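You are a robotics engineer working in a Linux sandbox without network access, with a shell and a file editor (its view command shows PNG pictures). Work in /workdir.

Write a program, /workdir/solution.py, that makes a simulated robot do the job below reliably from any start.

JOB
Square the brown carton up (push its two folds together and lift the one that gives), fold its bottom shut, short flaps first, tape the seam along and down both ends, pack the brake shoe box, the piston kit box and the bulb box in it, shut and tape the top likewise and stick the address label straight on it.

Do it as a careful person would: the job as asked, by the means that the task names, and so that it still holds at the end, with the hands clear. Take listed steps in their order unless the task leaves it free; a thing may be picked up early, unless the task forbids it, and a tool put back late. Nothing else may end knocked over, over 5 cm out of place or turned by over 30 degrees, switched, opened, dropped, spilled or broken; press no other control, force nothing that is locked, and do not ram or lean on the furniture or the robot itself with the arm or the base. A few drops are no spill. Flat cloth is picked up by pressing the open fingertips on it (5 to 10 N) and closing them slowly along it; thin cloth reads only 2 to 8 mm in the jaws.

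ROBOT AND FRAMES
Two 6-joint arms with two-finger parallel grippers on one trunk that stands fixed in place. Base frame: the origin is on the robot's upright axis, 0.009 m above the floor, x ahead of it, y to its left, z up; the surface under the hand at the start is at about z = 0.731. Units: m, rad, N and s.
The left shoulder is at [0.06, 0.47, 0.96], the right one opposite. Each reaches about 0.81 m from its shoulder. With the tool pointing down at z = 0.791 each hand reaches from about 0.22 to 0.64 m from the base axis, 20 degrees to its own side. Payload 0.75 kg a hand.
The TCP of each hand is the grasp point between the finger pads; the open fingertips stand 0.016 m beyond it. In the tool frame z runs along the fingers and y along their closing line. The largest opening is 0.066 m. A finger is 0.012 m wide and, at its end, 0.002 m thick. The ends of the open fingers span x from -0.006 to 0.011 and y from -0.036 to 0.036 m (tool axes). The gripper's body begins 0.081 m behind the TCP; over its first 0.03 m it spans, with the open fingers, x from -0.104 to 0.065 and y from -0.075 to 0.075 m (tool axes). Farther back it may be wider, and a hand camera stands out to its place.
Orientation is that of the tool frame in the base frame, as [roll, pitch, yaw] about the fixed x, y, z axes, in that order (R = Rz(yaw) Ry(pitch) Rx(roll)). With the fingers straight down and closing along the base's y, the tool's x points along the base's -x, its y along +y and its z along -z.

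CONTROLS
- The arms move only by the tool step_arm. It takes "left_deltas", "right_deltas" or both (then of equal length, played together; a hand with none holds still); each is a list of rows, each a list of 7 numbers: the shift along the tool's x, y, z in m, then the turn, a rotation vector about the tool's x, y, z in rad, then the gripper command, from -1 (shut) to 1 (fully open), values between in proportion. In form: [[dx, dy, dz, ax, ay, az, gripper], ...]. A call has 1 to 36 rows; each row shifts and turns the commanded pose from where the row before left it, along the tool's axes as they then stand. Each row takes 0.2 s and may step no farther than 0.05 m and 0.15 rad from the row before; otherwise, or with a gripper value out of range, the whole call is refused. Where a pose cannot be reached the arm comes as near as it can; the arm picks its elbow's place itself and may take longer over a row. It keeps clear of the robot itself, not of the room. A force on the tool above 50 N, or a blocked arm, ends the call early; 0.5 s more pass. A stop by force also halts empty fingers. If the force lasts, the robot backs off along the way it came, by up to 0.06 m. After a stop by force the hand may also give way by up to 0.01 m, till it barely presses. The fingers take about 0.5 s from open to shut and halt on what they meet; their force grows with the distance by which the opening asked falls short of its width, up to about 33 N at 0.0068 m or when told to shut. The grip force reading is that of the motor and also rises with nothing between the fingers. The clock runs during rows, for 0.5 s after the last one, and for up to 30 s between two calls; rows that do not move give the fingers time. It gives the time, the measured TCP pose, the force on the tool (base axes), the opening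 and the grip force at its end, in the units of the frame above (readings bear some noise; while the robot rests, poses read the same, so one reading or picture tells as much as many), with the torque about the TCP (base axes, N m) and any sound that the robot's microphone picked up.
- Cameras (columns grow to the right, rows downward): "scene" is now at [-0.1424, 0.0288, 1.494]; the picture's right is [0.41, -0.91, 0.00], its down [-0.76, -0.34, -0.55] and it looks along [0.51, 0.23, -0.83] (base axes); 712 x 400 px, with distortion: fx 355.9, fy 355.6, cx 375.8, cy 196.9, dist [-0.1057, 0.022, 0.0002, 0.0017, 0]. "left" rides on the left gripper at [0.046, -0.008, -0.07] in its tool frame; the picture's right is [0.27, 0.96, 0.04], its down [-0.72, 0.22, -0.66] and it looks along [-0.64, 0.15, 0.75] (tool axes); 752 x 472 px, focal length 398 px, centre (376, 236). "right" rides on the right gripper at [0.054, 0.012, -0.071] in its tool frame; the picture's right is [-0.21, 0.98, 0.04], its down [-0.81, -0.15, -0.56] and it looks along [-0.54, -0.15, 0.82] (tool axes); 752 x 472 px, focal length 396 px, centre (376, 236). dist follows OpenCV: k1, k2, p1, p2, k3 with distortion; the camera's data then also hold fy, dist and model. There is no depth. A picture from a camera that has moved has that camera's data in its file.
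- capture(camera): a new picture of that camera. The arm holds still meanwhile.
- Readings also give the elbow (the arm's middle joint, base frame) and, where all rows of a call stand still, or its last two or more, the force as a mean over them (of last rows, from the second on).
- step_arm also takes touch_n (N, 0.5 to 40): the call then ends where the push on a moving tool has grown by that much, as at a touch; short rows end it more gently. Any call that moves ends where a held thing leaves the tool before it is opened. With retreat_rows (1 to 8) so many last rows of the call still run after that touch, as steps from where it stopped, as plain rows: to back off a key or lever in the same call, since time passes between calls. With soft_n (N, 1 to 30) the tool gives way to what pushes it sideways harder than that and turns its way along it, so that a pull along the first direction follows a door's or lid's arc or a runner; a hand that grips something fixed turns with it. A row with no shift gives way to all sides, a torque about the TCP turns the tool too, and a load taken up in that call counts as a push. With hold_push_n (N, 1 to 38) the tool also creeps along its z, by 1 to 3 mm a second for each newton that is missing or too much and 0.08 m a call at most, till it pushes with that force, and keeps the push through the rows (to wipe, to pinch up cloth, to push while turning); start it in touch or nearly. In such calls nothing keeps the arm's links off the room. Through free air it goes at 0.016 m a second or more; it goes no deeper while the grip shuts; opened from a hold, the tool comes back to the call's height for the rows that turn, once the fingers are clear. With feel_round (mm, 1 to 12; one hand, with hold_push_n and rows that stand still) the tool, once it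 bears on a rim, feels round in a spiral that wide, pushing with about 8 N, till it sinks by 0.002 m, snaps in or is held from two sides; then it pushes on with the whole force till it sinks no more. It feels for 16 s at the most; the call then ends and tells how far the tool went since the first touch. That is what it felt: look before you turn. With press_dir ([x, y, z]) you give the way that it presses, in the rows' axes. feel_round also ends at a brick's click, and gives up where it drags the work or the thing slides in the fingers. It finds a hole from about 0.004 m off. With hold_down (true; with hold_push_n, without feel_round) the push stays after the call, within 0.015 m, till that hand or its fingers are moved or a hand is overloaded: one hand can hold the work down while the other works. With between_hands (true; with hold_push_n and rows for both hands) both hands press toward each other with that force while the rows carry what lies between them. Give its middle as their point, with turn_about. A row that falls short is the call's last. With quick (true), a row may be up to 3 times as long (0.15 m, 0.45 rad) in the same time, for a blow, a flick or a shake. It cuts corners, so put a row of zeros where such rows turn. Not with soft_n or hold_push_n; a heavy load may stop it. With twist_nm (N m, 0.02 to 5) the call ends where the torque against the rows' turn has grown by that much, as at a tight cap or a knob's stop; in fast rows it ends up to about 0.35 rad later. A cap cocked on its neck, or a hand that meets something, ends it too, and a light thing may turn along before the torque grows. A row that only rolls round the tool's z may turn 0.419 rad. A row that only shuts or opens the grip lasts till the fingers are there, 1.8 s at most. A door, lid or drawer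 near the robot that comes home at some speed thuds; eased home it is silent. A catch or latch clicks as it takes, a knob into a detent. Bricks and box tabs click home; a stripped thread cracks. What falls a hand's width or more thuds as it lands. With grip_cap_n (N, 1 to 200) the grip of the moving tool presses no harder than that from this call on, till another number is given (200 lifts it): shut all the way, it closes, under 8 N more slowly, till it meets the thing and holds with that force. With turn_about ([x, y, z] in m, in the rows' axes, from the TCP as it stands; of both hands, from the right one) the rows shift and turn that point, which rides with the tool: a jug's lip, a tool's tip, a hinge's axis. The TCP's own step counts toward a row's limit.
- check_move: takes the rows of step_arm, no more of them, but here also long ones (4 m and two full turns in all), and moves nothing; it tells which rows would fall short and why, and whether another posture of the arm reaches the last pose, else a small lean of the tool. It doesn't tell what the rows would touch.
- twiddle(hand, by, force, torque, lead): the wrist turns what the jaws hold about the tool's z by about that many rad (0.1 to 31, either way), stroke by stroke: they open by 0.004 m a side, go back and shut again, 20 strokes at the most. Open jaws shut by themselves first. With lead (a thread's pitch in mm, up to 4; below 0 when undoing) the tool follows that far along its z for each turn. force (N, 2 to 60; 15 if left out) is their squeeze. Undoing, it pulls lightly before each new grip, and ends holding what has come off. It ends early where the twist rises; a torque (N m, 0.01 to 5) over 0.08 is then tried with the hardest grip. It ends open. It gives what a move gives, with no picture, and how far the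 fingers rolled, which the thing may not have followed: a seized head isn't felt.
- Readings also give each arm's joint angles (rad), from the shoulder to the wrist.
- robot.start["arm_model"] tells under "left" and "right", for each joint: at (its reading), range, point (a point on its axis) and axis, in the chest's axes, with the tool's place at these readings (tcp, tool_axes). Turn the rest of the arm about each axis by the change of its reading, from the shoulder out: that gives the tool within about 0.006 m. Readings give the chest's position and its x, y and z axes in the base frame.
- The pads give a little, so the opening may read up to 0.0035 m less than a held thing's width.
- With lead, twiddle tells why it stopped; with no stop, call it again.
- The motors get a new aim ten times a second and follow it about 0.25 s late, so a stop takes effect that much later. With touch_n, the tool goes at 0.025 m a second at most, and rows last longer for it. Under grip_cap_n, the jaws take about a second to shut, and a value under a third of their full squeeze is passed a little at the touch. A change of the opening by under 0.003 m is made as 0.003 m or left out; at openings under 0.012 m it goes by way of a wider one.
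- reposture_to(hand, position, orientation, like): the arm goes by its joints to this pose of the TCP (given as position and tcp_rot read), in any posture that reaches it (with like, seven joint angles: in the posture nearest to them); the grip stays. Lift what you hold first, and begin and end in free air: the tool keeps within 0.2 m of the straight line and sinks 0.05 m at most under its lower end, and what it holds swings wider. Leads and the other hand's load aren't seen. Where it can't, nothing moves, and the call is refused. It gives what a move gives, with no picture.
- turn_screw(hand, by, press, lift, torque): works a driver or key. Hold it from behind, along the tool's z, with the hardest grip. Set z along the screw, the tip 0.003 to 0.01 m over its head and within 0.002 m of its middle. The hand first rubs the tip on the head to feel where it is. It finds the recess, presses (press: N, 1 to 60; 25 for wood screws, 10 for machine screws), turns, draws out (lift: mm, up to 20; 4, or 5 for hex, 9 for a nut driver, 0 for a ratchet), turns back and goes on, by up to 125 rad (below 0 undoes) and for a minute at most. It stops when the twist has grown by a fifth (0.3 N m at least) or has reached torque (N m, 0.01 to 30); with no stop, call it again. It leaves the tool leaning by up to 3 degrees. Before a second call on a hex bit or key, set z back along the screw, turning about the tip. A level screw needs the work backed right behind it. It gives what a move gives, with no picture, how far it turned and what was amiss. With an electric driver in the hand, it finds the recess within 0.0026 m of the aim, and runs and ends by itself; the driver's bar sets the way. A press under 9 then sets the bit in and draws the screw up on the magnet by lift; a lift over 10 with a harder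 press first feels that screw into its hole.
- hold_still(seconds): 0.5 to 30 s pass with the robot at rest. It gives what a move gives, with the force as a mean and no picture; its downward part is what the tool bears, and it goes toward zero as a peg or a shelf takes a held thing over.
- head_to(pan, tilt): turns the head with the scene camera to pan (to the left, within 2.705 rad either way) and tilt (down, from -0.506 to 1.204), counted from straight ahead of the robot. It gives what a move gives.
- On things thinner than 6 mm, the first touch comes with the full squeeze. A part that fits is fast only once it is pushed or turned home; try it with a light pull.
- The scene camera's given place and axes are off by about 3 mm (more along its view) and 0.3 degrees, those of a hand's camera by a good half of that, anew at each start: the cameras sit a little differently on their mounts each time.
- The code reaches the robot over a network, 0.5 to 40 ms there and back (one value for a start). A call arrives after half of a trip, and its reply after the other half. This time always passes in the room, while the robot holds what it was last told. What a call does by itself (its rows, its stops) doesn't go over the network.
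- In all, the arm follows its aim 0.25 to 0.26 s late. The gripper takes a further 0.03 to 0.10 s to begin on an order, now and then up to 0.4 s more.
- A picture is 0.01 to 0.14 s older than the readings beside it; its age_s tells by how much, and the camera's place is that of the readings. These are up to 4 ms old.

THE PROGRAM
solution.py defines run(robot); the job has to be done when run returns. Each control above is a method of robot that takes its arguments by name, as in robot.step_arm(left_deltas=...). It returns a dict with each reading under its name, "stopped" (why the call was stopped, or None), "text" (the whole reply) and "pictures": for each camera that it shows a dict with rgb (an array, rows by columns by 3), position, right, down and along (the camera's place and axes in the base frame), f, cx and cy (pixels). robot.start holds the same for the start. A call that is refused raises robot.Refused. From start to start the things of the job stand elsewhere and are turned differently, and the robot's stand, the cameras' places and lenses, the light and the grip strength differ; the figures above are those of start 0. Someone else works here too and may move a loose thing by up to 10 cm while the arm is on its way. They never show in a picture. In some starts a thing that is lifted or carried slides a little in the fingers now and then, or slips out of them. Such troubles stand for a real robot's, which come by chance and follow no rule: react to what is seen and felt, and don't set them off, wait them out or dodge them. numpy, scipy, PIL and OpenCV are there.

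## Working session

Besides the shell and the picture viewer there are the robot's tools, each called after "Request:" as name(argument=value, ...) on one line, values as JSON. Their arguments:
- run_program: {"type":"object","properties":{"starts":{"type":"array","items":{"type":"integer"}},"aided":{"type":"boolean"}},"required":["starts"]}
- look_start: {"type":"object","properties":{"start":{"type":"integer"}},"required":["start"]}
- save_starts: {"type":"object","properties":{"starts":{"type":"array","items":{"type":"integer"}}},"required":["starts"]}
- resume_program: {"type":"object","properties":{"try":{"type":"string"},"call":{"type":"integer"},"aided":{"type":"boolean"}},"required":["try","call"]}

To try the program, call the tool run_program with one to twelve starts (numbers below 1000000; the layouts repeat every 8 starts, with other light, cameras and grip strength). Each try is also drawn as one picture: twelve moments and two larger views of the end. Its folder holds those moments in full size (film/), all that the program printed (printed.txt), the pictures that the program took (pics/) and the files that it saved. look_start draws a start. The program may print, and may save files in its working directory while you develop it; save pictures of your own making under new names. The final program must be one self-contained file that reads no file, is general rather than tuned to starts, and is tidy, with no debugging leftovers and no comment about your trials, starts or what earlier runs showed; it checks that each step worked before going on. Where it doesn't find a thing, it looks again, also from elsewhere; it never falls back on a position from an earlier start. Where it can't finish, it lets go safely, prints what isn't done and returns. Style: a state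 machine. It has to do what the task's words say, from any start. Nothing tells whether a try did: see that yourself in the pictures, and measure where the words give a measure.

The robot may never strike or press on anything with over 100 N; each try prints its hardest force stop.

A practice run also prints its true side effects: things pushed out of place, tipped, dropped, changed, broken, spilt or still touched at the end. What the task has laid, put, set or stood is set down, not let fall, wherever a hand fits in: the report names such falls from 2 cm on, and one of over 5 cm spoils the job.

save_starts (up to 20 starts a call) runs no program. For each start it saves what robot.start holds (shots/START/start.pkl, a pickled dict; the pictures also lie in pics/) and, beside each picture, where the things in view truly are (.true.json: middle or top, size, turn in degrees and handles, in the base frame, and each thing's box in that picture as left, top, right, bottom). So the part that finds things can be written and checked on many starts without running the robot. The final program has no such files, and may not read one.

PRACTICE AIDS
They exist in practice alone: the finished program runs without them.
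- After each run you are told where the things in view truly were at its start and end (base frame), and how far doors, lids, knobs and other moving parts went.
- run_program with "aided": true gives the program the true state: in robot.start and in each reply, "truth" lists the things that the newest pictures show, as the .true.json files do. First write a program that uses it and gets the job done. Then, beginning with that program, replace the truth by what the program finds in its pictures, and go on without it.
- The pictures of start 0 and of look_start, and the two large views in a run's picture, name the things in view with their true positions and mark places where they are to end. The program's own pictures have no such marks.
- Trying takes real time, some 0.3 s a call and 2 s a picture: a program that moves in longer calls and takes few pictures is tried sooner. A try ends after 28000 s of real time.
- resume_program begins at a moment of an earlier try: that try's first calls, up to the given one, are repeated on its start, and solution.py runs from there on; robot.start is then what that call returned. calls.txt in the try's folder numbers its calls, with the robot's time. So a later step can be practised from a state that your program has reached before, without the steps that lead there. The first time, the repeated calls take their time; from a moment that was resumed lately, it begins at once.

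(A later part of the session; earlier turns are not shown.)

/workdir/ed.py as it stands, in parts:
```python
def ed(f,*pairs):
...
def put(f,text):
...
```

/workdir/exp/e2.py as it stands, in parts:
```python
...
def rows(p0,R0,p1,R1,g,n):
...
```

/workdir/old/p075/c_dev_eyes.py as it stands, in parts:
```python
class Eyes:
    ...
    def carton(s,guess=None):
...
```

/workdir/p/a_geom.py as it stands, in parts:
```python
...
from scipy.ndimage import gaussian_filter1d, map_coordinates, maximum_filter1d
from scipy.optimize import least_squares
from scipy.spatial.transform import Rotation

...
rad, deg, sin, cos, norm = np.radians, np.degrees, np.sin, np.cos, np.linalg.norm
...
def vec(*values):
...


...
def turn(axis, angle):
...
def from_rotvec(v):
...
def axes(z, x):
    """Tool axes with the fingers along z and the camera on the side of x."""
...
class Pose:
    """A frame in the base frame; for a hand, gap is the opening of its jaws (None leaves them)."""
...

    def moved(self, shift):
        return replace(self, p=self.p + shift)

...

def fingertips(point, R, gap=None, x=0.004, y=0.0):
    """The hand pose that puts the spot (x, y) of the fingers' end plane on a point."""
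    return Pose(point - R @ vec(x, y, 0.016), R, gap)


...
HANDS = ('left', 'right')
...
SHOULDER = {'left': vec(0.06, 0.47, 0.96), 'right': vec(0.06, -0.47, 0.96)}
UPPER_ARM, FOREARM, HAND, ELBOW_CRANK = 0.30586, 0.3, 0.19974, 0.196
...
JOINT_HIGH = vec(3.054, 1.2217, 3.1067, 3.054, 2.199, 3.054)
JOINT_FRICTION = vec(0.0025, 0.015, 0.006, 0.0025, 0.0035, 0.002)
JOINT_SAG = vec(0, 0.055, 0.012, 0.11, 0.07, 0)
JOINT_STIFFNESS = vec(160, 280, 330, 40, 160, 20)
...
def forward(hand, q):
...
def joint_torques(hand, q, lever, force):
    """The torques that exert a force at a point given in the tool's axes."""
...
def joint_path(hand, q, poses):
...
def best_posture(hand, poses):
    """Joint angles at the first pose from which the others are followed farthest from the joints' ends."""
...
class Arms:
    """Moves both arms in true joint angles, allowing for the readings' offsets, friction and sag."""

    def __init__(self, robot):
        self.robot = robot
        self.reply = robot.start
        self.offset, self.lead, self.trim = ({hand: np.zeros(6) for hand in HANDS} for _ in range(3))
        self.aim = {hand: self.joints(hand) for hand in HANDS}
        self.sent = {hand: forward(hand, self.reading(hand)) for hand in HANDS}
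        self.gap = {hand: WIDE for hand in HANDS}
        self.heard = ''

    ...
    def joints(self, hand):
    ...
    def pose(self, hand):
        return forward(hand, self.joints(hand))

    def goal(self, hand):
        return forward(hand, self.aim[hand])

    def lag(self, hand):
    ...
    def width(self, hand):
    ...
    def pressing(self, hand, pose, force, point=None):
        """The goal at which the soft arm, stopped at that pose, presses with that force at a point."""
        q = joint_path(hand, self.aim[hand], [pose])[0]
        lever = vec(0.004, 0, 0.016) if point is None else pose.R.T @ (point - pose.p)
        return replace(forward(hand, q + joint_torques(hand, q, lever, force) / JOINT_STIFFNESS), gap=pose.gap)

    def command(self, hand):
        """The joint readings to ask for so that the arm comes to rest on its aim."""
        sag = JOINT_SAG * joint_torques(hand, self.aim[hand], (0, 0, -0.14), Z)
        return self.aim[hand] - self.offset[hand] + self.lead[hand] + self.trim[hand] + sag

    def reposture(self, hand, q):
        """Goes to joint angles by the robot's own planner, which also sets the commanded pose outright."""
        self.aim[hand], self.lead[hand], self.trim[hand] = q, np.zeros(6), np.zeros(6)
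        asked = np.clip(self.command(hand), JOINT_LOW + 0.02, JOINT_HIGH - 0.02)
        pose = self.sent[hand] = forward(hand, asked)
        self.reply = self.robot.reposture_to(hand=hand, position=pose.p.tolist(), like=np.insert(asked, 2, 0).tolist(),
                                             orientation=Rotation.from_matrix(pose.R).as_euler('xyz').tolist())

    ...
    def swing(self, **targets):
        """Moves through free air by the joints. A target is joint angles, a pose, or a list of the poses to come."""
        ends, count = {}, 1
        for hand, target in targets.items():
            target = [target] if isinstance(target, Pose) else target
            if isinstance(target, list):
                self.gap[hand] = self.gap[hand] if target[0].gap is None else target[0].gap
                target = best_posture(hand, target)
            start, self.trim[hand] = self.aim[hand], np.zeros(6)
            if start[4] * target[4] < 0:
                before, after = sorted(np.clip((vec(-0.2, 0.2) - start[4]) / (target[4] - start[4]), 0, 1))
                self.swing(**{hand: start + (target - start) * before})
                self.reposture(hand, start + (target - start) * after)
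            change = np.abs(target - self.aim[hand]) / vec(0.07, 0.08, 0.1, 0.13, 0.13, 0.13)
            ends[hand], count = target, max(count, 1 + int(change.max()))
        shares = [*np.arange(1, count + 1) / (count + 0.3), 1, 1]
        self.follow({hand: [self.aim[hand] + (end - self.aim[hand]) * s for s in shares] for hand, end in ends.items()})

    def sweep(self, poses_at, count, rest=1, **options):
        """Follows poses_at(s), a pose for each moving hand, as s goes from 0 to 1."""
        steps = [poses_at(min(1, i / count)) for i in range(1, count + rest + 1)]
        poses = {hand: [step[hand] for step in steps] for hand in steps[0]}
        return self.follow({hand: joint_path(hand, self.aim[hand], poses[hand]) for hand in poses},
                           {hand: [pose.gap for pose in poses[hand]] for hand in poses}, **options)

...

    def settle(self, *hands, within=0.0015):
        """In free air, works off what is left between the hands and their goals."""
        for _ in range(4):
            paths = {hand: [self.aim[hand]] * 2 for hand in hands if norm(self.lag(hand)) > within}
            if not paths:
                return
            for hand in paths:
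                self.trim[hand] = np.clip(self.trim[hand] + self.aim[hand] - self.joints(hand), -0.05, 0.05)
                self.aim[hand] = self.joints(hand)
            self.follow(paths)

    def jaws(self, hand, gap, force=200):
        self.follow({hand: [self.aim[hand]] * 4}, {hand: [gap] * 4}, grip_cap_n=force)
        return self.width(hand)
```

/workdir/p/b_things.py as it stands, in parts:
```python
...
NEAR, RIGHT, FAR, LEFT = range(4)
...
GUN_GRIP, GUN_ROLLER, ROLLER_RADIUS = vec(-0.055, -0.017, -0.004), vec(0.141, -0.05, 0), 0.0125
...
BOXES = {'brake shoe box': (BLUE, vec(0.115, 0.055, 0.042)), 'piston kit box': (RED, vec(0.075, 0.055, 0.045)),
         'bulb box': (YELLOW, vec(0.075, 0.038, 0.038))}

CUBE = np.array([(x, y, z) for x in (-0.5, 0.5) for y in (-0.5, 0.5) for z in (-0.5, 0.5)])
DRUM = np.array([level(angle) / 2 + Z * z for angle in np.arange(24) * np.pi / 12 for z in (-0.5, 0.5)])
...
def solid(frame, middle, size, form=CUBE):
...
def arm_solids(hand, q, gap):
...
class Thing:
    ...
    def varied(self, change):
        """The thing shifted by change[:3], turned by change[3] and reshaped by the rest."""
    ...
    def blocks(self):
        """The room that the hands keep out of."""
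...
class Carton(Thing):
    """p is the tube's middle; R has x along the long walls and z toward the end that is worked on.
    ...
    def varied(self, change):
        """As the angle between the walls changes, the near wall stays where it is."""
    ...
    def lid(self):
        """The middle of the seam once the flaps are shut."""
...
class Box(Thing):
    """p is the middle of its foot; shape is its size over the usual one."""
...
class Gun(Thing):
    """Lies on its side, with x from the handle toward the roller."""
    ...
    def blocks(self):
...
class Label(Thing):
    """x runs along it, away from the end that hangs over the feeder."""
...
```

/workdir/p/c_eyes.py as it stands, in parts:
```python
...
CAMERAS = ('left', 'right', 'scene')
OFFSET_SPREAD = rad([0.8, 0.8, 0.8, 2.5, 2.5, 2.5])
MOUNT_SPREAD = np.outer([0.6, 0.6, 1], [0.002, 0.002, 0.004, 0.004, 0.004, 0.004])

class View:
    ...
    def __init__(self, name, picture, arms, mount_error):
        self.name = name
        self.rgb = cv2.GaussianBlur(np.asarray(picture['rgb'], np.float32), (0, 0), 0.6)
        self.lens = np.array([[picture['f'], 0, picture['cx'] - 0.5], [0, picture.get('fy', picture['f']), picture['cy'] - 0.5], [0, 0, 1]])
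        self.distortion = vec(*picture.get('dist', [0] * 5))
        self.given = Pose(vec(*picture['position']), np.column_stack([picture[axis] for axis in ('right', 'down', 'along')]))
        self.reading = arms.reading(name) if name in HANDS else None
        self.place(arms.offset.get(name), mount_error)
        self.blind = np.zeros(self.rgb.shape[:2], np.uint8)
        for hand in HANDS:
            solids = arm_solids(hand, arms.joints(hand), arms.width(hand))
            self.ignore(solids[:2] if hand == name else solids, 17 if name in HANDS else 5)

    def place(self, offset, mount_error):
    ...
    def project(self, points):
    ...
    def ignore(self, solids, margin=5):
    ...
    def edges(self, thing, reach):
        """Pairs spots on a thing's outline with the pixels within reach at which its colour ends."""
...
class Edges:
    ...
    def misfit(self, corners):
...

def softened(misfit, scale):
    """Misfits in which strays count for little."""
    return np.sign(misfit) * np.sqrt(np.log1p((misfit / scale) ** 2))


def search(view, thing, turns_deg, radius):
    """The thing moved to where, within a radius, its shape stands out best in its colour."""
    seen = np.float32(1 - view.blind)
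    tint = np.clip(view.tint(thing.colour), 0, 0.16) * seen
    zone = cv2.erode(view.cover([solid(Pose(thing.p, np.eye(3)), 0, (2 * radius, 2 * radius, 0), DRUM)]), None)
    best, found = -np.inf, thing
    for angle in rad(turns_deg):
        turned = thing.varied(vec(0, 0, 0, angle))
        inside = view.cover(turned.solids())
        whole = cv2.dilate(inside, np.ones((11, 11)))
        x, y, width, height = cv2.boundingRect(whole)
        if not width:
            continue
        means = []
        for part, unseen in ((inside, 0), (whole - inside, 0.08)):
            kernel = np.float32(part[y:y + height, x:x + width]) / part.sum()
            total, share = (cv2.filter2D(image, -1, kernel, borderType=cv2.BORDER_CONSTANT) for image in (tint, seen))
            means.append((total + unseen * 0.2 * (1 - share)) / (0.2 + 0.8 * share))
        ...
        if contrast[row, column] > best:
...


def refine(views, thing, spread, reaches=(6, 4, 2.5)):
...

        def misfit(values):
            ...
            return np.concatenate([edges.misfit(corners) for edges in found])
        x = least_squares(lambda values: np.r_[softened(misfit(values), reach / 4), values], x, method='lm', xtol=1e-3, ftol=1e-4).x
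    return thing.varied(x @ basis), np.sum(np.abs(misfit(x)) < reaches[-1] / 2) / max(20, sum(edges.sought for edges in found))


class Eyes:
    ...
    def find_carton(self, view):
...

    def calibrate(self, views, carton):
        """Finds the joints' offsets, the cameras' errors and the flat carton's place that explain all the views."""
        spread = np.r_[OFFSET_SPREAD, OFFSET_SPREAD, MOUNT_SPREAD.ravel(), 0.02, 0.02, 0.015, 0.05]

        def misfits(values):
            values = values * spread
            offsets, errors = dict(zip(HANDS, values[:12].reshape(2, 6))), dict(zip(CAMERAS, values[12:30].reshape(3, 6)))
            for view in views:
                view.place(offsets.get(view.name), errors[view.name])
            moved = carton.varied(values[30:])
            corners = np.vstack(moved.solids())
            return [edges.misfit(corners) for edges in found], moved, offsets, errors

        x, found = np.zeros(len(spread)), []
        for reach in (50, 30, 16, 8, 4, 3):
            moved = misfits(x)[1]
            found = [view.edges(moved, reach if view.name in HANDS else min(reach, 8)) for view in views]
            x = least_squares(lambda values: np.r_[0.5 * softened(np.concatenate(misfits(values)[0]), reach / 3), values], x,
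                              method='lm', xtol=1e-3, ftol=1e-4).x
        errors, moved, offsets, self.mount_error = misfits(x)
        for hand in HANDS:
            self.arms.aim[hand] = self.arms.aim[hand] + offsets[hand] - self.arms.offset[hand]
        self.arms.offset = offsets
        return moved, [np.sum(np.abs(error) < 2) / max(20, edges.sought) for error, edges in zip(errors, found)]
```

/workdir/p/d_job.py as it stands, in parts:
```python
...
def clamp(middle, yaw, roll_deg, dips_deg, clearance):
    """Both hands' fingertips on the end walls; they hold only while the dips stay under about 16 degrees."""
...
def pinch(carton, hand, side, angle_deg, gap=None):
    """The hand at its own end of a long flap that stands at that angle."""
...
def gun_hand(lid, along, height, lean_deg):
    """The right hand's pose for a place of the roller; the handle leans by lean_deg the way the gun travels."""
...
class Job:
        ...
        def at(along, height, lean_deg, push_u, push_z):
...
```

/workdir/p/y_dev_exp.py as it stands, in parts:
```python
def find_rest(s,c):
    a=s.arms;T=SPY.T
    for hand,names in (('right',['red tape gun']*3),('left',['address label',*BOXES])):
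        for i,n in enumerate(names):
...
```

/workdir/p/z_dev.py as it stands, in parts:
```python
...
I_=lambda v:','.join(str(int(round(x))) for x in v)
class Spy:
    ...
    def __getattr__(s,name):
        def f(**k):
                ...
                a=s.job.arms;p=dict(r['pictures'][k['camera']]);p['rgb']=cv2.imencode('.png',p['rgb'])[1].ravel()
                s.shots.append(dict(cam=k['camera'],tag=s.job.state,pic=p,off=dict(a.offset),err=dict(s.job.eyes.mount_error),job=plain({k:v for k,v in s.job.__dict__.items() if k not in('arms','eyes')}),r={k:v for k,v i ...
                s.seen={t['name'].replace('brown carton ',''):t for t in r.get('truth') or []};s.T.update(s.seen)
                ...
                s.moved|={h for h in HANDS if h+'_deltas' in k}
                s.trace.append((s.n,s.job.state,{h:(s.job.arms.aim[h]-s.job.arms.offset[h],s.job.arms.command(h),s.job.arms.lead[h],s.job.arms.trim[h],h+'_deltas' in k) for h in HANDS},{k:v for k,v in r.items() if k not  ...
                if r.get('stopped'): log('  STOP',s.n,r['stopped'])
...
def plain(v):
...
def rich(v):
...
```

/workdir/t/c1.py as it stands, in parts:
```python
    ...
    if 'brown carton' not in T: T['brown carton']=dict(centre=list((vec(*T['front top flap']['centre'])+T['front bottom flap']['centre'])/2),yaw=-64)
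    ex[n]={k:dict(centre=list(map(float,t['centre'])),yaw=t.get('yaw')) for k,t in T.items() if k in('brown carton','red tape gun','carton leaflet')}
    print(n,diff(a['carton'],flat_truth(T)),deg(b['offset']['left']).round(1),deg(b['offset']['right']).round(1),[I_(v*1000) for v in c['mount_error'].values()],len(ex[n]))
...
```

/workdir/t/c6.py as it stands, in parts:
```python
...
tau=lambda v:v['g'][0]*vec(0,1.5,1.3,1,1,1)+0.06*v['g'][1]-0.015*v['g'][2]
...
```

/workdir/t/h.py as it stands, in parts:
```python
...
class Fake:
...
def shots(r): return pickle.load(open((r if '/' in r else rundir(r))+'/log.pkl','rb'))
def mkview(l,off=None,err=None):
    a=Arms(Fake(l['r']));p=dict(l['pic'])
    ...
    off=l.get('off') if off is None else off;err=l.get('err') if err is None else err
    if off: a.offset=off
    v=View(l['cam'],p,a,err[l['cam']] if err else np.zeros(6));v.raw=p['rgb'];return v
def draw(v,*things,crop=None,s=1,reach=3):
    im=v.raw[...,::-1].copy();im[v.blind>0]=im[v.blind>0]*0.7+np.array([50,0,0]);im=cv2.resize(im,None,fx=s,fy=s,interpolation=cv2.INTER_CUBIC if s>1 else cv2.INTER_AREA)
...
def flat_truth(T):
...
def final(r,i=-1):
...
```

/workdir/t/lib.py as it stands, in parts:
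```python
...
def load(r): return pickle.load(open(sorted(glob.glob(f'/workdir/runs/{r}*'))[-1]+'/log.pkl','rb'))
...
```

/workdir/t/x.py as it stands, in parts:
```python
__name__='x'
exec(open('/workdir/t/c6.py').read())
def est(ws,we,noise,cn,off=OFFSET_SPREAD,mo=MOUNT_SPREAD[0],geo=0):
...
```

```bash
cd /workdir && cat > t/c7.py <<'E'
__name__='x'
exec(open('/workdir/t/c6.py').read())
from scipy.optimize import minimize
def kernels(o,H,He,V):
    k=np.repeat([v['h'] in HANDS for v in o],6);K={'meas':np.linalg.inv(H*2+He*2+np.eye(len(H))*1e-4)[np.ix_(k,k)]};same=np.kron([[a['h']==b['h'] for a in V] for b in V],np.ones((6,6)));each=np.kron(np.eye(len(V)),np.ones((6,6)))
    def add(n,f,M=same): B=np.vstack([f(v).reshape(6,-1) for v in V])*1e-3;K[n]=B@B.T*M
    for j in range(6):
        add(f'off{j+1}',lambda v:Jq(v)[:,j]);add(f'gain{j+1}',lambda v:Jq(v)[:,j]*v['q'][j]);add(f'noise{j+1}',lambda v:Jq(v)[:,j],each);add(f'ecc{j+1}',lambda v:np.outer(Jq(v)[:,j],[sin(2*v['q'][j]),cos(2*v['q'][j])]))
        add(f'dir{j+1}',lambda v:Jq(v)[:,j]*np.sign(v['lead'][j]));add(f'flex{j+1}',lambda v:Jq(v)[:,j]*tau(v)[j]*10)
        for i,n in enumerate(['x','y','z','rx']): add(f'g{j}{n}',lambda v:v['G'][:,6*j+i])
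    add('g0ry',lambda v:v['G'][:,4]);add('mxy',lambda v:v['J'][:,6:8]);add('mz',lambda v:v['J'][:,8]);add('mr',lambda v:v['J'][:,9:12]);add('np',lambda v:v['J'][:,6:9],each);add('nr',lambda v:v['J'][:,9:12],each)
    add('cxy',lambda v:v['J'][:,12:14],1);add('cz',lambda v:v['J'][:,14],1);add('ctilt',lambda v:v['J'][:,15:17],1);add('cyaw',lambda v:v['J'][:,17],1)
    return K,-np.concatenate([v['r0'] for v in V])
KS=[kernels(o,H,He,V) for (o,t,H,He),(V,_) in zip(D,S)];names=list(KS[0][0]);KS=[(np.array(list(K.values())),b) for K,b in KS]
def f(x):
    s=np.exp(x);n=0;g=0
    for K,b in KS:
        C=np.tensordot(s,K,1);W=np.linalg.inv(C);a=W@b;n+=b@a+np.linalg.slogdet(C)[1];g=g+np.tensordot(K,W-np.outer(a,a),2)*s
    return n,g
r=minimize(f,np.array([6. if 'off' in n else 0 for n in names]),jac=True,method='L-BFGS-B',bounds=[(-8,9)]*len(names));print(round(r.fun),' '.join(f'{n}={np.exp(x/2):.1f}' for n,x in zip(names,r.x) if x>-3))
E
OPENBLAS_NUM_THREADS=1 python3 t/c7.py
```

```text
2292 meas=1.2 off1=8.4 flex1=1.0 g0x=3.7 g0y=1.2 g0z=0.7 g0rx=2.2 off2=6.6 g1x=0.7 g1y=0.4 g1z=0.7 off3=2.4 g2y=0.4 g2z=0.8 off4=33.6 noise4=0.4 g3y=0.4 g3z=0.3 g3rx=1.8 off5=27.9 ecc5=1.1 flex5=4.1 g4x=0.5 g4y=0.3 g4z=0.3 off6=35.7 ecc6=0.6 dir6=0.4 flex6=0.2 g5y=0.3 g5z=1.1 g0ry=6.5 mxy=0.9 mz=1.8 mr=1.8 cxy=3.1 ctilt=0.2 cyaw=5.2
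```

```bash
cd /workdir && cat > t/x.py <<'E'
src=open('/workdir/t/c7.py').read();exec(src[:src.index('def kernels')])
SP=np.r_[8,7,4,33,33,33,.9,.9,1.8,1.8,1.8,1.8,4,4,1,5,5]*1e-3;CS=vec(20,20,20,50)*1e-3
res_={}
for (o,t,H,He),(V,_) in zip(D,S):
    k=np.repeat([v['h'] in HANDS for v in o],6);z=t[0][2]
    B=np.vstack([np.hstack([np.c_[v['J'][:,:12],v['G'][:,:5]]*SP*(v['h']==h) for h in HANDS]+[v['J'][:,[12,13,14,17]]*CS]) for v in V]);b=-np.concatenate([v['r0'] for v in V])
    c=Carton(vec(.39,-.08,z+.12),turn(Z,rad(-63)),rad([90,0,0,0,0,0]));rows=[]
    for h,P in [*clamp(c.p,rad(-63),0,(12,12),0).items(),('left',pinch(c,'left',FAR,0)),('right',gun_hand(c.lid(),0,0,0)),('left',Pose(vec(.5,.2,z),axes(-Z,-X))),('right',Pose(vec(.45,-.42,z),axes(-Z,-X)))]:
        q=best_posture(h,[P]);v=dict(h=h,q=q,m=(np.zeros(3),np.eye(3)),true=(P.p,P.R),c=t[0]);lin(v,np.zeros(18));v['J'][:,6:12]=0
        rows.append(P.R@np.hstack([np.c_[v['J'][:,:12],v['G'][:,:5]]*SP*(h==hh) for hh in HANDS]+[v['J'][:,[12,13,14,17]]*CS])[:3])
    Q=np.vstack(rows)
    for name,ws,we in (('edge',0,1.5),('both',1.5,1.5)):
        W=np.linalg.inv(np.linalg.inv(H*ws+He*we+np.eye(len(H))*1e-4)[np.ix_(k,k)]+np.diag(np.tile([.2,.2,.2,.5,.5,.5],len(V)))**2);P=np.linalg.inv(B.T@W@B+np.eye(B.shape[1]));x=P@B.T@W@b
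        res_.setdefault(name,[]).append((Q@x,np.sqrt(np.diag(Q@P@Q.T)),(x[:34].reshape(2,17)*SP*1000)))
for n,r in res_.items(): print(n,np.mean([a[1] for a in r],0).round(1))
print('diff',np.sqrt(np.mean([(a[0]-b[0])**2 for a,b in zip(*res_.values())],0)).round(1))
print('mean',np.mean([a[2] for a in res_['both']],0).round(1))
for a in res_['both']: print(I_(a[2][0]),' ',I_(a[2][1]))
E
OPENBLAS_NUM_THREADS=1 python3 t/x.py
```

```text
edge [1.  0.9 1.1 0.6 0.4 0.8 1.1 0.8 1.  1.  0.9 0.8 0.9 0.7 1.2 0.7 0.4 1. ]
both [0.6 0.5 0.9 0.4 0.3 0.5 0.7 0.5 0.8 0.8 0.6 0.5 0.5 0.4 0.9 0.5 0.3 0.6]
diff [0.4 0.6 0.8 0.6 0.6 0.9 0.6 0.5 0.8 1.  0.9 0.9 0.3 0.6 0.9 0.9 0.5 1. ]
mean [[-0.  -0.6  0.4  1.3 -5.2 -2.6 -0.5 -0.9 -0.  -0.6  0.3  0.3 -0.3  0.5 -0.  -1.   1.1]
 [-1.2 -1.2  0.9  6.  -1.2 -9.6 -0.2  0.1  0.2 -0.6 -0.3 -0.2  0.3 -0.5  0.   1.   1.1]]
0,-6,-4,-17,16,-49,-2,-2,-1,2,1,2,-2,1,-1,-2,10   -10,-1,5,55,3,-20,-1,1,2,0,0,0,2,-1,1,2,-4
5,-6,2,19,-34,-24,-2,-2,3,3,0,1,-1,-1,-1,-1,1   4,3,0,-59,34,18,0,1,0,1,2,2,1,1,1,-2,-2
0,-8,-5,4,-20,-22,2,-1,1,-1,-2,-1,0,-1,0,-1,11   0,0,1,-12,-6,14,-1,0,0,-2,-1,0,0,1,0,2,-1
7,8,2,-20,-32,-42,0,-2,2,-2,0,0,2,0,0,2,-8   14,2,1,-23,-61,50,0,-1,0,1,-1,-1,-2,0,0,-1,1
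3,1,2,19,-21,27,-1,-1,-2,0,1,1,1,0,0,-5,0   7,-3,-2,-48,27,-64,0,0,3,-4,0,-1,-1,0,0,0,4
-7,5,2,0,28,23,0,-1,0,-2,-1,-1,-2,1,0,0,-4   -14,-6,0,65,20,-48,1,-1,1,-2,-1,-1,2,-2,0,7,5
-7,2,-3,10,-6,39,-1,1,-2,-3,2,1,0,2,1,-1,0   -6,6,1,44,-40,12,0,0,2,1,0,0,0,-2,-1,3,-6
-2,-1,6,-4,26,27,0,0,-1,-1,1,1,0,0,0,-1,-1   -3,-12,2,25,15,-39,0,0,-4,1,0,0,1,0,0,-1,11
```

```bash
cd /workdir && cat > t/x.py <<'E'
exec(open('/workdir/t/h.py').read())
rows=[]
for n in range(8):
    tr=pickle.load(open(f'/workdir/runs/076_start{n}/saves.pkl','rb'))[1]
    for h in HANDS:
        R=[]
        for a,t in zip(tr,tr[1:]):
            aim,cmd,lead,trim,mvd=t[2][h]
            if mvd: q=np.delete(t[3][h+'_joint angles'],2);R.append((q-aim,q-cmd,lead/JOINT_FRICTION,aim-a[2][h][0],joint_torques(h,q,(0,0,-0.14),Z),np.r_[forward(h,q).p-forward(h,aim).p,0,0,0]))
        R=np.array(R);rows.append(R);out=[]
        for j in range(6):
            k=np.abs(R[:,3,j])>0.04;A=np.c_[R[k,2,j],R[k,4,j]];x=np.linalg.lstsq(A,-R[k,1,j])[0]*1000;out.append(f'{x[0]:.1f}/{x[1]*(j in(1,2,4)):.0f}/{np.std(A@x+R[k,1,j]*1000):.1f}')
        print(n,h[0],*out,'| mm',np.sqrt(np.mean(R[:,5,:3]**2,0)*1e6).round(1))
E
OPENBLAS_NUM_THREADS=1 python3 t/x.py
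```

```text
0 l 45.2/0/99.4 79.8/182/107.3 35.6/-80/63.1 239.5/-0/72.1 43.1/-1556/113.4 306.8/0/585.4 | mm [29.5 44.9 20.1]
0 r 3.0/0/1.5 16.2/52/1.4 8.6/19/1.9 1.4/0/2.5 4.0/142/1.8 4.0/0/2.0 | mm [0.7 0.8 0.8]
1 l 1.9/0/1.8 16.6/44/2.2 7.8/24/2.3 1.0/0/1.8 4.5/-45/1.7 3.4/0/2.1 | mm [0.9 0.9 1.2]
1 r 3.2/0/0.9 16.5/49/2.8 7.9/22/2.8 2.2/0/3.2 4.4/-9/3.5 2.7/0/3.1 | mm [0.9 0.6 1. ]
2 l 3.5/0/6.4 21.8/39/18.7 16.4/54/40.8 124.7/-0/56.5 23.3/-1606/59.6 131.2/0/383.6 | mm [5.8 9.9 4. ]
2 r 1.5/0/1.9 15.8/39/3.3 9.6/32/3.1 2.0/-0/2.4 2.8/277/2.7 3.9/0/3.4 | mm [1.5 1.2 0.9]
3 l 2.8/0/2.5 15.6/48/3.9 9.0/17/3.2 1.7/0/2.1 4.5/289/3.7 3.8/0/2.5 | mm [1.2 0.8 1.3]
3 r 1.8/0/1.6 17.3/47/4.4 7.8/27/3.6 1.4/0/2.2 3.0/82/3.4 4.1/0/3.1 | mm [1.6 1.1 1.5]
4 l 55.4/0/113.6 79.2/181/108.8 32.6/-74/65.8 235.3/-0/67.7 48.5/-1474/114.0 310.1/0/592.8 | mm [27.2 50.1 18.8]
4 r 2.8/0/2.7 13.3/44/2.2 7.2/20/1.9 3.0/0/4.3 3.8/39/3.4 2.5/0/4.9 | mm [0.9 0.7 1. ]
5 l 4.2/0/6.2 20.7/33/23.2 22.0/60/48.8 119.8/-0/54.6 25.3/-1576/68.5 132.5/0/390.8 | mm [ 6.6 10.2  3.7]
5 r 2.1/0/2.4 15.5/45/2.8 9.0/22/3.5 0.1/0/3.5 3.9/40/3.1 5.1/0/4.5 | mm [1.2 0.9 1.1]
6 l 46.1/0/100.2 78.0/165/125.2 41.2/-91/92.3 227.4/-0/64.6 40.8/-1332/101.8 319.6/0/602.7 | mm [31.4 49.1 18.7]
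6 r 0.5/0/2.2 15.2/44/1.4 7.3/21/2.2 0.7/0/2.3 2.4/207/2.5 4.0/0/4.0 | mm [1.2 0.7 0.8]
7 l 46.2/0/102.1 76.4/163/123.8 39.9/-90/84.0 233.9/-0/66.9 43.8/-1129/106.1 311.0/0/596.5 | mm [30.9 48.6 20.2]
7 r 2.6/0/1.5 13.2/46/1.4 7.2/25/1.8 2.7/0/4.0 4.7/-5/2.2 5.4/0/3.5 | mm [1.1 0.5 0.9]
```

```bash
cd /workdir && cat > t/x.py <<'E'
exec(open('/workdir/t/h.py').read())
R=[]
for n in range(8):
    tr=pickle.load(open(f'/workdir/runs/076_start{n}/saves.pkl','rb'))[1]
    for h in HANDS:
        for a,t in zip(tr,tr[1:]):
            aim,cmd,lead,trim,mvd=t[2][h];q=np.delete(t[3][h+'_joint angles'],2)
            if mvd and np.abs(q-aim).max()<0.02:
                g=[joint_torques(h,q,l,Z) for l in((0,0,-HAND),(0,0,-HAND+1),(1,0,-HAND))]
                R.append((cmd-q,lead/JOINT_FRICTION,aim-a[2][h][0],joint_torques(h,q,(0,0,-0.14),Z),g[1]-g[0],g[2]-g[0],np.ones(6)*g[0][2]))
R=np.array(R)
for j in range(6):
    k=np.abs(R[:,2,j])>0.04;e,d,mv,t,gz,gx,fa=R[k,:,j].T
    for A in (np.c_[d,t],np.c_[d,t,d*abs(t)],np.c_[d,t,d*abs(t),gx,gz*(j<3),fa*(j==1)],np.c_[d,t,d*abs(t),mv/np.abs(R[k,2]).max(1)]):
        x=np.linalg.lstsq(A,e,1e-4)[0];print(j+1,(x*1000).round(1),f'{np.std(A@x-e)*1000:.1f}',end=' | ')
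    print()
E
OPENBLAS_NUM_THREADS=1 python3 t/x.py
```

```text
1 [2.3 0. ] 2.2 | 1 [2.3 0.  0. ] 2.2 | 1 [2.3 0.  0.  0.  0.  0. ] 2.2 | 1 [2.  0.  0.  0.8] 2.2 | 
2 [15.9 45.8] 3.5 | 2 [ 5.  50.2 30.1] 2.7 | 2 [  5.1  63.2  31.4  -1.7   4.2 -23.2] 2.5 | 2 [ 5.3 50.3 30.2 -0.8] 2.7 | 
3 [ 7.8 20.6] 3.8 | 3 [ 13.4  20.5 -19.5] 3.8 | 3 [ 13.3  32.7 -20.    3.3 -10.6   0. ] 3.6 | 3 [ 13.4  20.5 -19.4  -0. ] 3.8 | 
4 [ 1.7 94.1] 3.4 | 4 [  2.   96.7 -19.3] 3.4 | 4 [  2.1 119.4 -12.2  -1.3   0.    0. ] 3.3 | 4 [  2.5 119.7  -6.3  -1.5] 3.4 | 
5 [  3.5 120.4] 3.5 | 5 [  3.3 117.   15.5] 3.5 | 5 [  3.6 120.3 -11.7  -1.    0.    0. ] 3.5 | 5 [  2.7 114.2  23.2   1.1] 3.5 | 
6 [3.8 0. ] 3.7 | 6 [3.8 0.  0. ] 3.7 | 6 [3.7 0.  0.  1.4 0.  0. ] 3.7 | 6 [ 5.6  0.   0.  -2.2] 3.6 | 
```

```bash
cd /workdir && PYTHONPATH=. python3 - <<'E'
from ed import *
import re
ed('a_geom.py',
'vec(0.0025, 0.015, 0.006, 0.0025, 0.0035, 0.002)','vec(0.0023, 0.0155, 0.0078, 0.0017, 0.0035, 0.0038)',
'vec(0, 0.055, 0.012, 0.11, 0.07, 0)','vec(0, 0.047, 0.021, 0.1, 0.12, 0)',
'''    def moved(self, shift):''','''    def __matmul__(self, local):
        return replace(local, p=self.at(*local.p), R=self.R @ local.R)

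    def inverse(self):
        return Pose(-self.R.T @ self.p, self.R.T)

    def moved(self, shift):''',
'''def fingertips(''','''def nudge(change, pivot=np.zeros(3)):
    """A shift by change[:3] and a turn about a pivot by change[3:]."""
    R = from_rotvec(change[3:])
    return Pose(change[:3] + pivot - R @ pivot, R)


def fingertips(''',
'''"""Moves both arms in true joint angles, allowing for the readings' offsets, friction and sag."""''',
'''"""Moves both arms, allowing for friction, sag, the offsets of the joints' readings and how each arm sits on the trunk."""''',
'''        self.offset, self.lead, self.trim = ({hand: np.zeros(6) for hand in HANDS} for _ in range(3))
''','''        self.offset, self.lead = ({hand: np.zeros(6) for hand in HANDS} for _ in range(2))
        self.seat = {hand: nudge(np.zeros(6)) for hand in HANDS}
''',
'return forward(hand, self.joints(hand))','return self.seat[hand] @ forward(hand, self.joints(hand))',
'''        return forward(hand, self.aim[hand])
''','''        return self.seat[hand] @ forward(hand, self.aim[hand])

    def path(self, hand, poses):
        return joint_path(hand, self.aim[hand], [self.seat[hand].inverse() @ pose for pose in poses])

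    def solids(self, hand):
        return [solid(self.seat[hand], 0, 1, part) for part in arm_solids(hand, self.joints(hand), self.width(hand))]
''',
'q = joint_path(hand, self.aim[hand], [pose])[0]','q = self.path(hand, [pose])[0]',
'return replace(forward(hand, q + joint','return replace(self.seat[hand] @ forward(hand, q + joint',
' + self.trim[hand] + sag',' + sag',
'self.aim[hand], self.lead[hand], self.trim[hand] = q, np.zeros(6), np.zeros(6)','self.aim[hand], self.lead[hand] = q, np.zeros(6)',
'target = best_posture(hand, target)','target = best_posture(hand, [self.seat[hand].inverse() @ pose for pose in target])',
'start, self.trim[hand] = self.aim[hand], np.zeros(6)','start = self.aim[hand]',
'{hand: joint_path(hand, self.aim[hand], poses[hand]) for','{hand: self.path(hand, poses[hand]) for')
s=open('p/a_geom.py').read();i=s.index('    def settle');j=s.index('    def jaws');open('p/a_geom.py','w').write(s[:i]+s[j:])
s=open('p/d_job.py').read();open('p/d_job.py','w').write(re.sub(r' *arms.settle\(.*\n','',s))
ed('z_dev.py','s.job.arms.trim[h]','0','off=dict(a.offset),','off=dict(a.offset),seat=plain(a.seat),')
ed('c_eyes.py','''OFFSET_SPREAD = rad([0.8, 0.8, 0.8, 2.5, 2.5, 2.5])
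MOUNT_SPREAD = np.outer([0.6, 0.6, 1], [0.002, 0.002, 0.004, 0.004, 0.004, 0.004])''','''OFFSET_SPREAD = vec(0.008, 0.007, 0.005, 0.04, 0.04, 0.04)
SEAT_SPREAD = vec(0.004, 0.004, 0.001, 0.006, 0.006, 0.001)
MOUNT_SPREAD = np.outer([0.5, 0.5, 1.3], [0.002, 0.002, 0.004, 0.004, 0.004, 0.004])''',
'self.place(arms.offset.get(name), mount_error)','self.place(arms, mount_error)',
'''            solids = arm_solids(hand, arms.joints(hand), arms.width(hand))
            self.ignore(solids[:2] if hand == name else solids, 17 if name in HANDS else 5)''','''            self.ignore(arms.solids(hand)[:2 if hand == name else None], 17 if name in HANDS else 5)''')
put('c_eyes.py','''    def place(self, arms, mount_error):
        name, self.camera = self.name, self.given @ nudge(mount_error)
        if name in HANDS:
            self.camera = arms.seat[name] @ forward(name, self.reading + arms.offset[name]) @ forward(name, self.reading).inverse() @ self.camera
''')
put('c_eyes.py','''    def calibrate(self, views, carton):
        """Finds the errors of the arms and cameras and the flat carton's place that explain all the views."""
        arms, found = self.arms, []
        asked = {hand: arms.aim[hand] - arms.offset[hand] for hand in HANDS}
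        spread = np.r_[OFFSET_SPREAD, OFFSET_SPREAD, SEAT_SPREAD, SEAT_SPREAD, MOUNT_SPREAD.ravel(), 0.02, 0.02, 0.015, 0.05]

        def assume(values):
            errors = (values * spread)[:-4].reshape(-1, 6)
            arms.offset, self.mount_error = dict(zip(HANDS, errors)), dict(zip(CAMERAS, errors[4:]))
            arms.seat = {hand: nudge(error, SHOULDER[hand]) for hand, error in zip(HANDS, errors[2:])}
            for view in views:
                view.place(arms, self.mount_error[view.name])
            return carton.varied((values * spread)[-4:])

        def misfits(values):
            corners = np.vstack(assume(values).solids())
            return [edges.misfit(corners) for edges in found]

        x = np.zeros(len(spread))
        for reach in (50, 30, 16, 8, 4, 2):
            moved = assume(x)
            found = [view.edges(moved, reach if view.name in HANDS else min(reach, 8)) for view in views]
            x = solve(lambda values: np.concatenate(misfits(values)), x, reach / 3)
        shares = [np.sum(np.abs(misfit) < 1.5) / max(20, edges.sought) for misfit, edges in zip(misfits(x), found)]
        arms.aim = {hand: asked[hand] + arms.offset[hand] for hand in HANDS}
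        return assume(x), shares
''')
s=open('p/c_eyes.py').read();i=s.index('def softened');j=s.index('def search')
open('p/c_eyes.py','w').write(s[:i]+'''def solve(misfit, x, scale):
    """Figures of unit spread that leave the least misfit, where strays well beyond scale count for little."""
    start = misfit(x)
    slope = np.column_stack([misfit(x + step) - start for step in np.eye(len(x)) * 1e-3]) * 1e3
    step = np.zeros(len(x))
    for _ in range(12):
        weighted = slope.T / (scale ** 2 + (start + slope @ step) ** 2)
        step = -np.linalg.solve(weighted @ slope + np.eye(len(x)), weighted @ start + x)
    return x + step


'''+s[j:])
ed('c_eyes.py',"x = least_squares(lambda values: np.r_[softened(misfit(values), reach / 4), values], x, method='lm', xtol=1e-3, ftol=1e-4).x","x = solve(misfit, x, reach / 4)")
ed('a_geom.py','from scipy.optimize import least_squares\n','')
s=open('t/h.py').read()
s=s.replace("def mkview(l,off=None,err=None):","from scipy.optimize import least_squares\ndef mkview(l,off=None,err=None,seat=None):").replace("    if off: a.offset=off\n","    if off: a.offset=off\n    a.seat=seat or rich(l.get('seat')) or a.seat\n")
open('t/h.py','w').write(s)
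E
cat > t/c8.py <<'E'
exec(open('/workdir/t/h.py').read())
def one(n):
    cv2.setNumThreads(1);L=[l for l in shots(f'076_start{n}') if l['tag']=='survey'];V=[mkview(l) for l in L];a=Arms(Fake(L[0]['r']));e=Eyes(None,a);t0=time.time();c,sh=e.calibrate(V,e.find_carton(V[0]));t0=time.time()-t0
    E=[v.edges(c,3) for v in V];K=np.vstack(c.solids());r=np.concatenate([x.misfit(K) for x in E]);R={}
    for x in E[1:-1]:
        for w,d in zip(x.weights,x.misfit(K)):
            i,j=np.flatnonzero(w);R.setdefault((i//8,i%8,j%8),[]).append(d*norm(w@K-x.view.camera.p)/0.39)
    print(n,f'{t0:.1f}s',np.median(np.abs(r)).round(2),I_(np.array(sh)*100));return (a.offset,e.mount_error,plain(a.seat),plain(c)),R
from multiprocessing import Pool
O=Pool(2).map(one,range(8));pickle.dump([o[0] for o in O],open('/workdir/t/cal76.pkl','wb'));R={}
for o in O:
    for k,v in o[1].items(): R.setdefault(k,[]).extend(v)
print(*[f"{'NRFL'[k[0]//3]}{'w+-'[k[0]%3]}{''.join('-0+'[int(x)] for x in CUBE[k[1]]+CUBE[k[2]]+1)}:{np.median(v):.1f}({len(v)})" for k,v in sorted(R.items()) if len(v)>100])
E
OPENBLAS_NUM_THREADS=1 python3 t/c8.py
```

```text
0 2.4s 0.29 98,97,97,73,96,98,82,97,98,65,85,82,95,89,79,98
2 3.0s 0.31 100,97,89,93,100,81,95,86,73,99,85,70,87,83,92,82,74,100
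4 2.5s 0.28 100,78,90,96,97,88,87,98,98,96,97,83,74,97,77,100
6 2.5s 0.24 100,88,99,78,95,95,98,99,100,79,82,80,97,94,91,100
1 2.9s 0.25 90,82,92,80,77,78,78,98,96,92,95,97,95,98,97,84,92,99,70,90
3 3.1s 0.25 100,79,95,99,61,79,81,96,84,98,68,98,97,98,80,82,77,93,94,100
5 2.8s 0.34 99,72,84,98,91,80,95,93,85,93,99,86,82,74,89,83,66,100
7 2.5s 0.27 98,90,95,90,92,91,98,71,83,83,81,81,95,91,70,98
Nw--0:-0.2(307) N+0-+:0.1(297) N+0++:-0.2(767) N---0:1.6(116) N-0+-:0.0(361) Rw+-0:-0.5(440) R++-0:0.9(139) R-+-0:0.8(123) Fw--0:-0.4(1356) F+--0:0.2(1060) F+0-+:-0.3(1242) F+0++:0.2(298) F---0:0.6(1204) F-0--:-0.1(2348) F-+-0:0.5(149) Lw+-0:-0.1(1370) L++-0:0.3(840) L-0--:-0.1(1718) L-+-0:0.6(1090)
```

```bash
cd /workdir && PYTHONPATH=. python3 -c "
from ed import *
ed('b_things.py','length - 0.005','length - 0.0063')" && OPENBLAS_NUM_THREADS=1 python3 t/c8.py | cut -c1-12 | tr '\n' ' ' && cat >> t/h.py <<'E'
def cal76(n):
    "views, carton, and truth moved into the calibrated frame"
    off,err,seat,c=pickle.load(open('/workdir/t/cal76.pkl','rb'))[n];c=rich(c);L=shots(f'076_start{n}');V=[mkview(l,off,err,rich(seat)) for l in L];T=final(f'076_start{n}')[3]
    for v,l in zip(V,L): v.tag=l['tag']
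    T={**json.load(open('/workdir/t/extra.json'))[str(n)],**T};t=flat_truth(T);G=Pose(c.p,c.R)@Pose(t.p,t.R).inverse()
    return V,c,{k:G@Pose(vec(*x['centre']),turn(Z,rad(x['yaw']))) for k,x in T.items() if x.get('yaw') is not None and 'centre' in x},T
def wire(v,solids,im=None,col=(0,255,0)):
    im=v.raw[...,::-1].copy() if im is None else im
    for s in solids: cv2.polylines(im,[cv2.convexHull(np.int32(v.project(s)*16))],True,col,1,cv2.LINE_AA,4)
    return im
def cut(im,c,w,h,s=1): return cv2.resize(cv2.getRectSubPix(im,(w,h),tuple(map(float,c))),None,fx=s,fy=s,interpolation=cv2.INTER_CUBIC)
def grid(ims,n): ims=ims+[ims[0]*0]*(-len(ims)%n);cv2.imwrite('/workdir/t/a.png',np.vstack([np.hstack(ims[i:i+n]) for i in range(0,len(ims),n)]))
E
cat > t/x.py <<'E'
exec(open('/workdir/t/h.py').read())
ims=[]
for n in (0,3,5):
    V,c,P,T=cal76(n);g=P['red tape gun'];g=Gun(g.p,g.R)
    for v in V:
        if v.tag=='red tape gun': ims.append(cut(wire(v,g.solids()+[solid(g,GUN_ROLLER,(.025,.025,.058),DRUM)]),v.project(g.p),450,400))
grid(ims[:9],3)
E
python3 t/x.py
```

```text
0 2.4s 0.26  2 2.9s 0.27  4 2.5s 0.25  6 2.6s 0.21  1 3.0s 0.24  3 3.1s 0.24  5 2.8s 0.3 9 7 2.5s 0.24  Nw--0:-0.3(3 
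```

View /workdir/t/a.png

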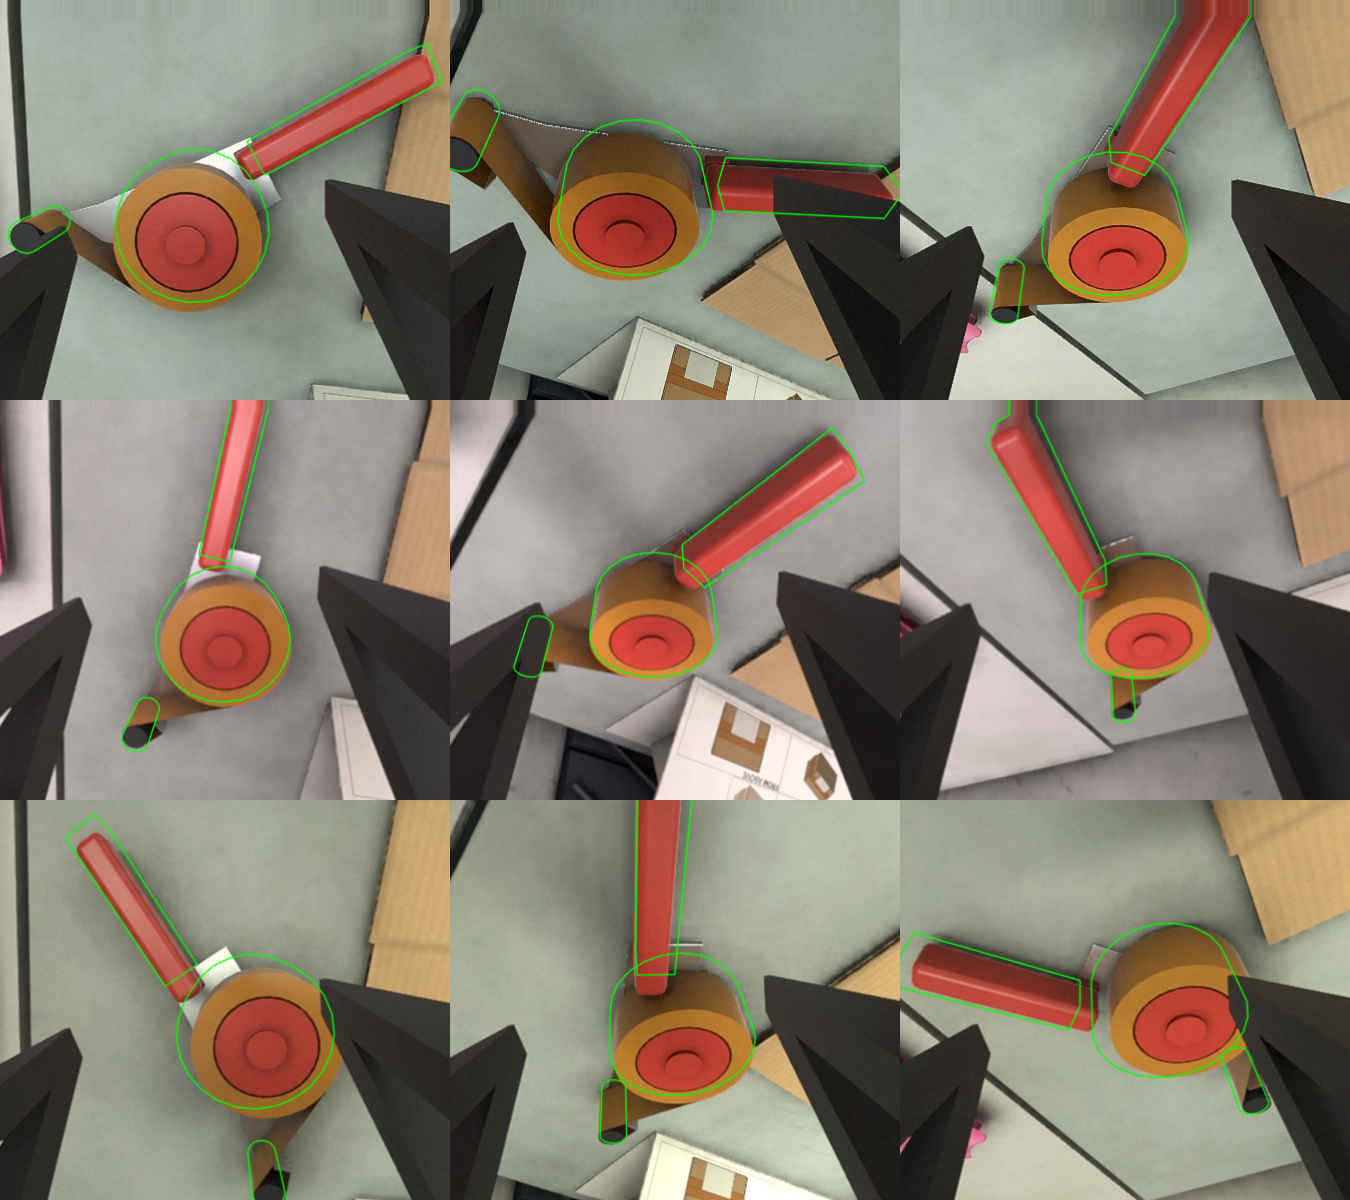

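```bash
cd /workdir && cat > t/x.py <<'E'
exec(open('/workdir/t/h.py').read())
BAR=np.array([(x,y*a,z*b) for x,y,z in CUBE for a,b in((1,0.8),(0.65,1))])
class G(Gun):
    colour=vec(0.5,-0.2,-0.3)
    def solids(s): a=s.shape;return [solid(s,a[:3],a[3:6],BAR),solid(s,a[6:9],a[[9,9,10]],DRUM)]
D=[cal76(n) for n in range(8)];a0=vec(-.09,-.017,0,.12,.022,.04,.035,.01,0,.1,.05);x=np.zeros(11+24)
def guns(x): return [G(P['red tape gun'].p,P['red tape gun'].R,a0+x[:11]*.01).varied(np.insert(x[11+3*i:14+3*i]*[.001,.001,.005],2,0)) for i,(V,c,P,T) in enumerate(D)]
for reach in (10,6,4,3,2):
    E=[[v.edges(g,reach) for v in d[0] if v.name=='right'] for g,d in zip(guns(x),D)]
    f=lambda x:np.concatenate([e.misfit(np.vstack(g.solids())) for g,es in zip(guns(x),E) for e in es]);x=solve(f,x,reach/3)
print(((a0+x[:11]*.01)*1000).round(1),np.median(np.abs(f(x))),x[11:].round(1))
ims=[]
for n in (1,3,4):
    V,c,P,T=D[n];l=P['address label'];l=Label(l.p,l.R@turn(Z,np.pi/2));B=[Box(P[k].at(0,0,-T[k]['size'][2]/2),P[k].R,T[k]['size'][0]/BOXES[k][1][0],k) for k in BOXES]
    for v in V:
        if v.tag in('address label','bulb box'): ims.append(cut(wire(v,l.solids()+l.blocks()+[b.solids()[0] for b in B]),(376,236),600,470,0.75))
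grid(ims[:6],3);print(T.get('label feeder'),D[0][3].get('label feeder'))
E
python3 t/x.py
```

```text
[-87.8 -16.7   0.1 127.5  21.1  32.6  36.3  10.5   1.1 108.   48.2] 0.5022395284130987 [ 1.3 -0.6 -0.1 -2.3 -0.8  0.3  2.8 -0.2  0.3 -1.1 -1.7 -0.  -0.7 -0.1 -2.1  2.9 -0.   2.  -2.7 -0.1  0.2  1.9 -0.6  0.2]
{'name': 'label feeder', 'centre': [0.711, 0.159, 0.783], 'size': [0.12, 0.118, 0.075], 'yaw': -104.0, 'tilt': 0, 'foot_top_z': [0.745, 0.82]} {'name': 'label feeder', 'centre': [0.674, 0.12, 0.769], 'size': [0.12, 0.118, 0.075], 'yaw': -102.0, 'tilt': 0, 'foot_top_z': [0.731, 0.806]}
```

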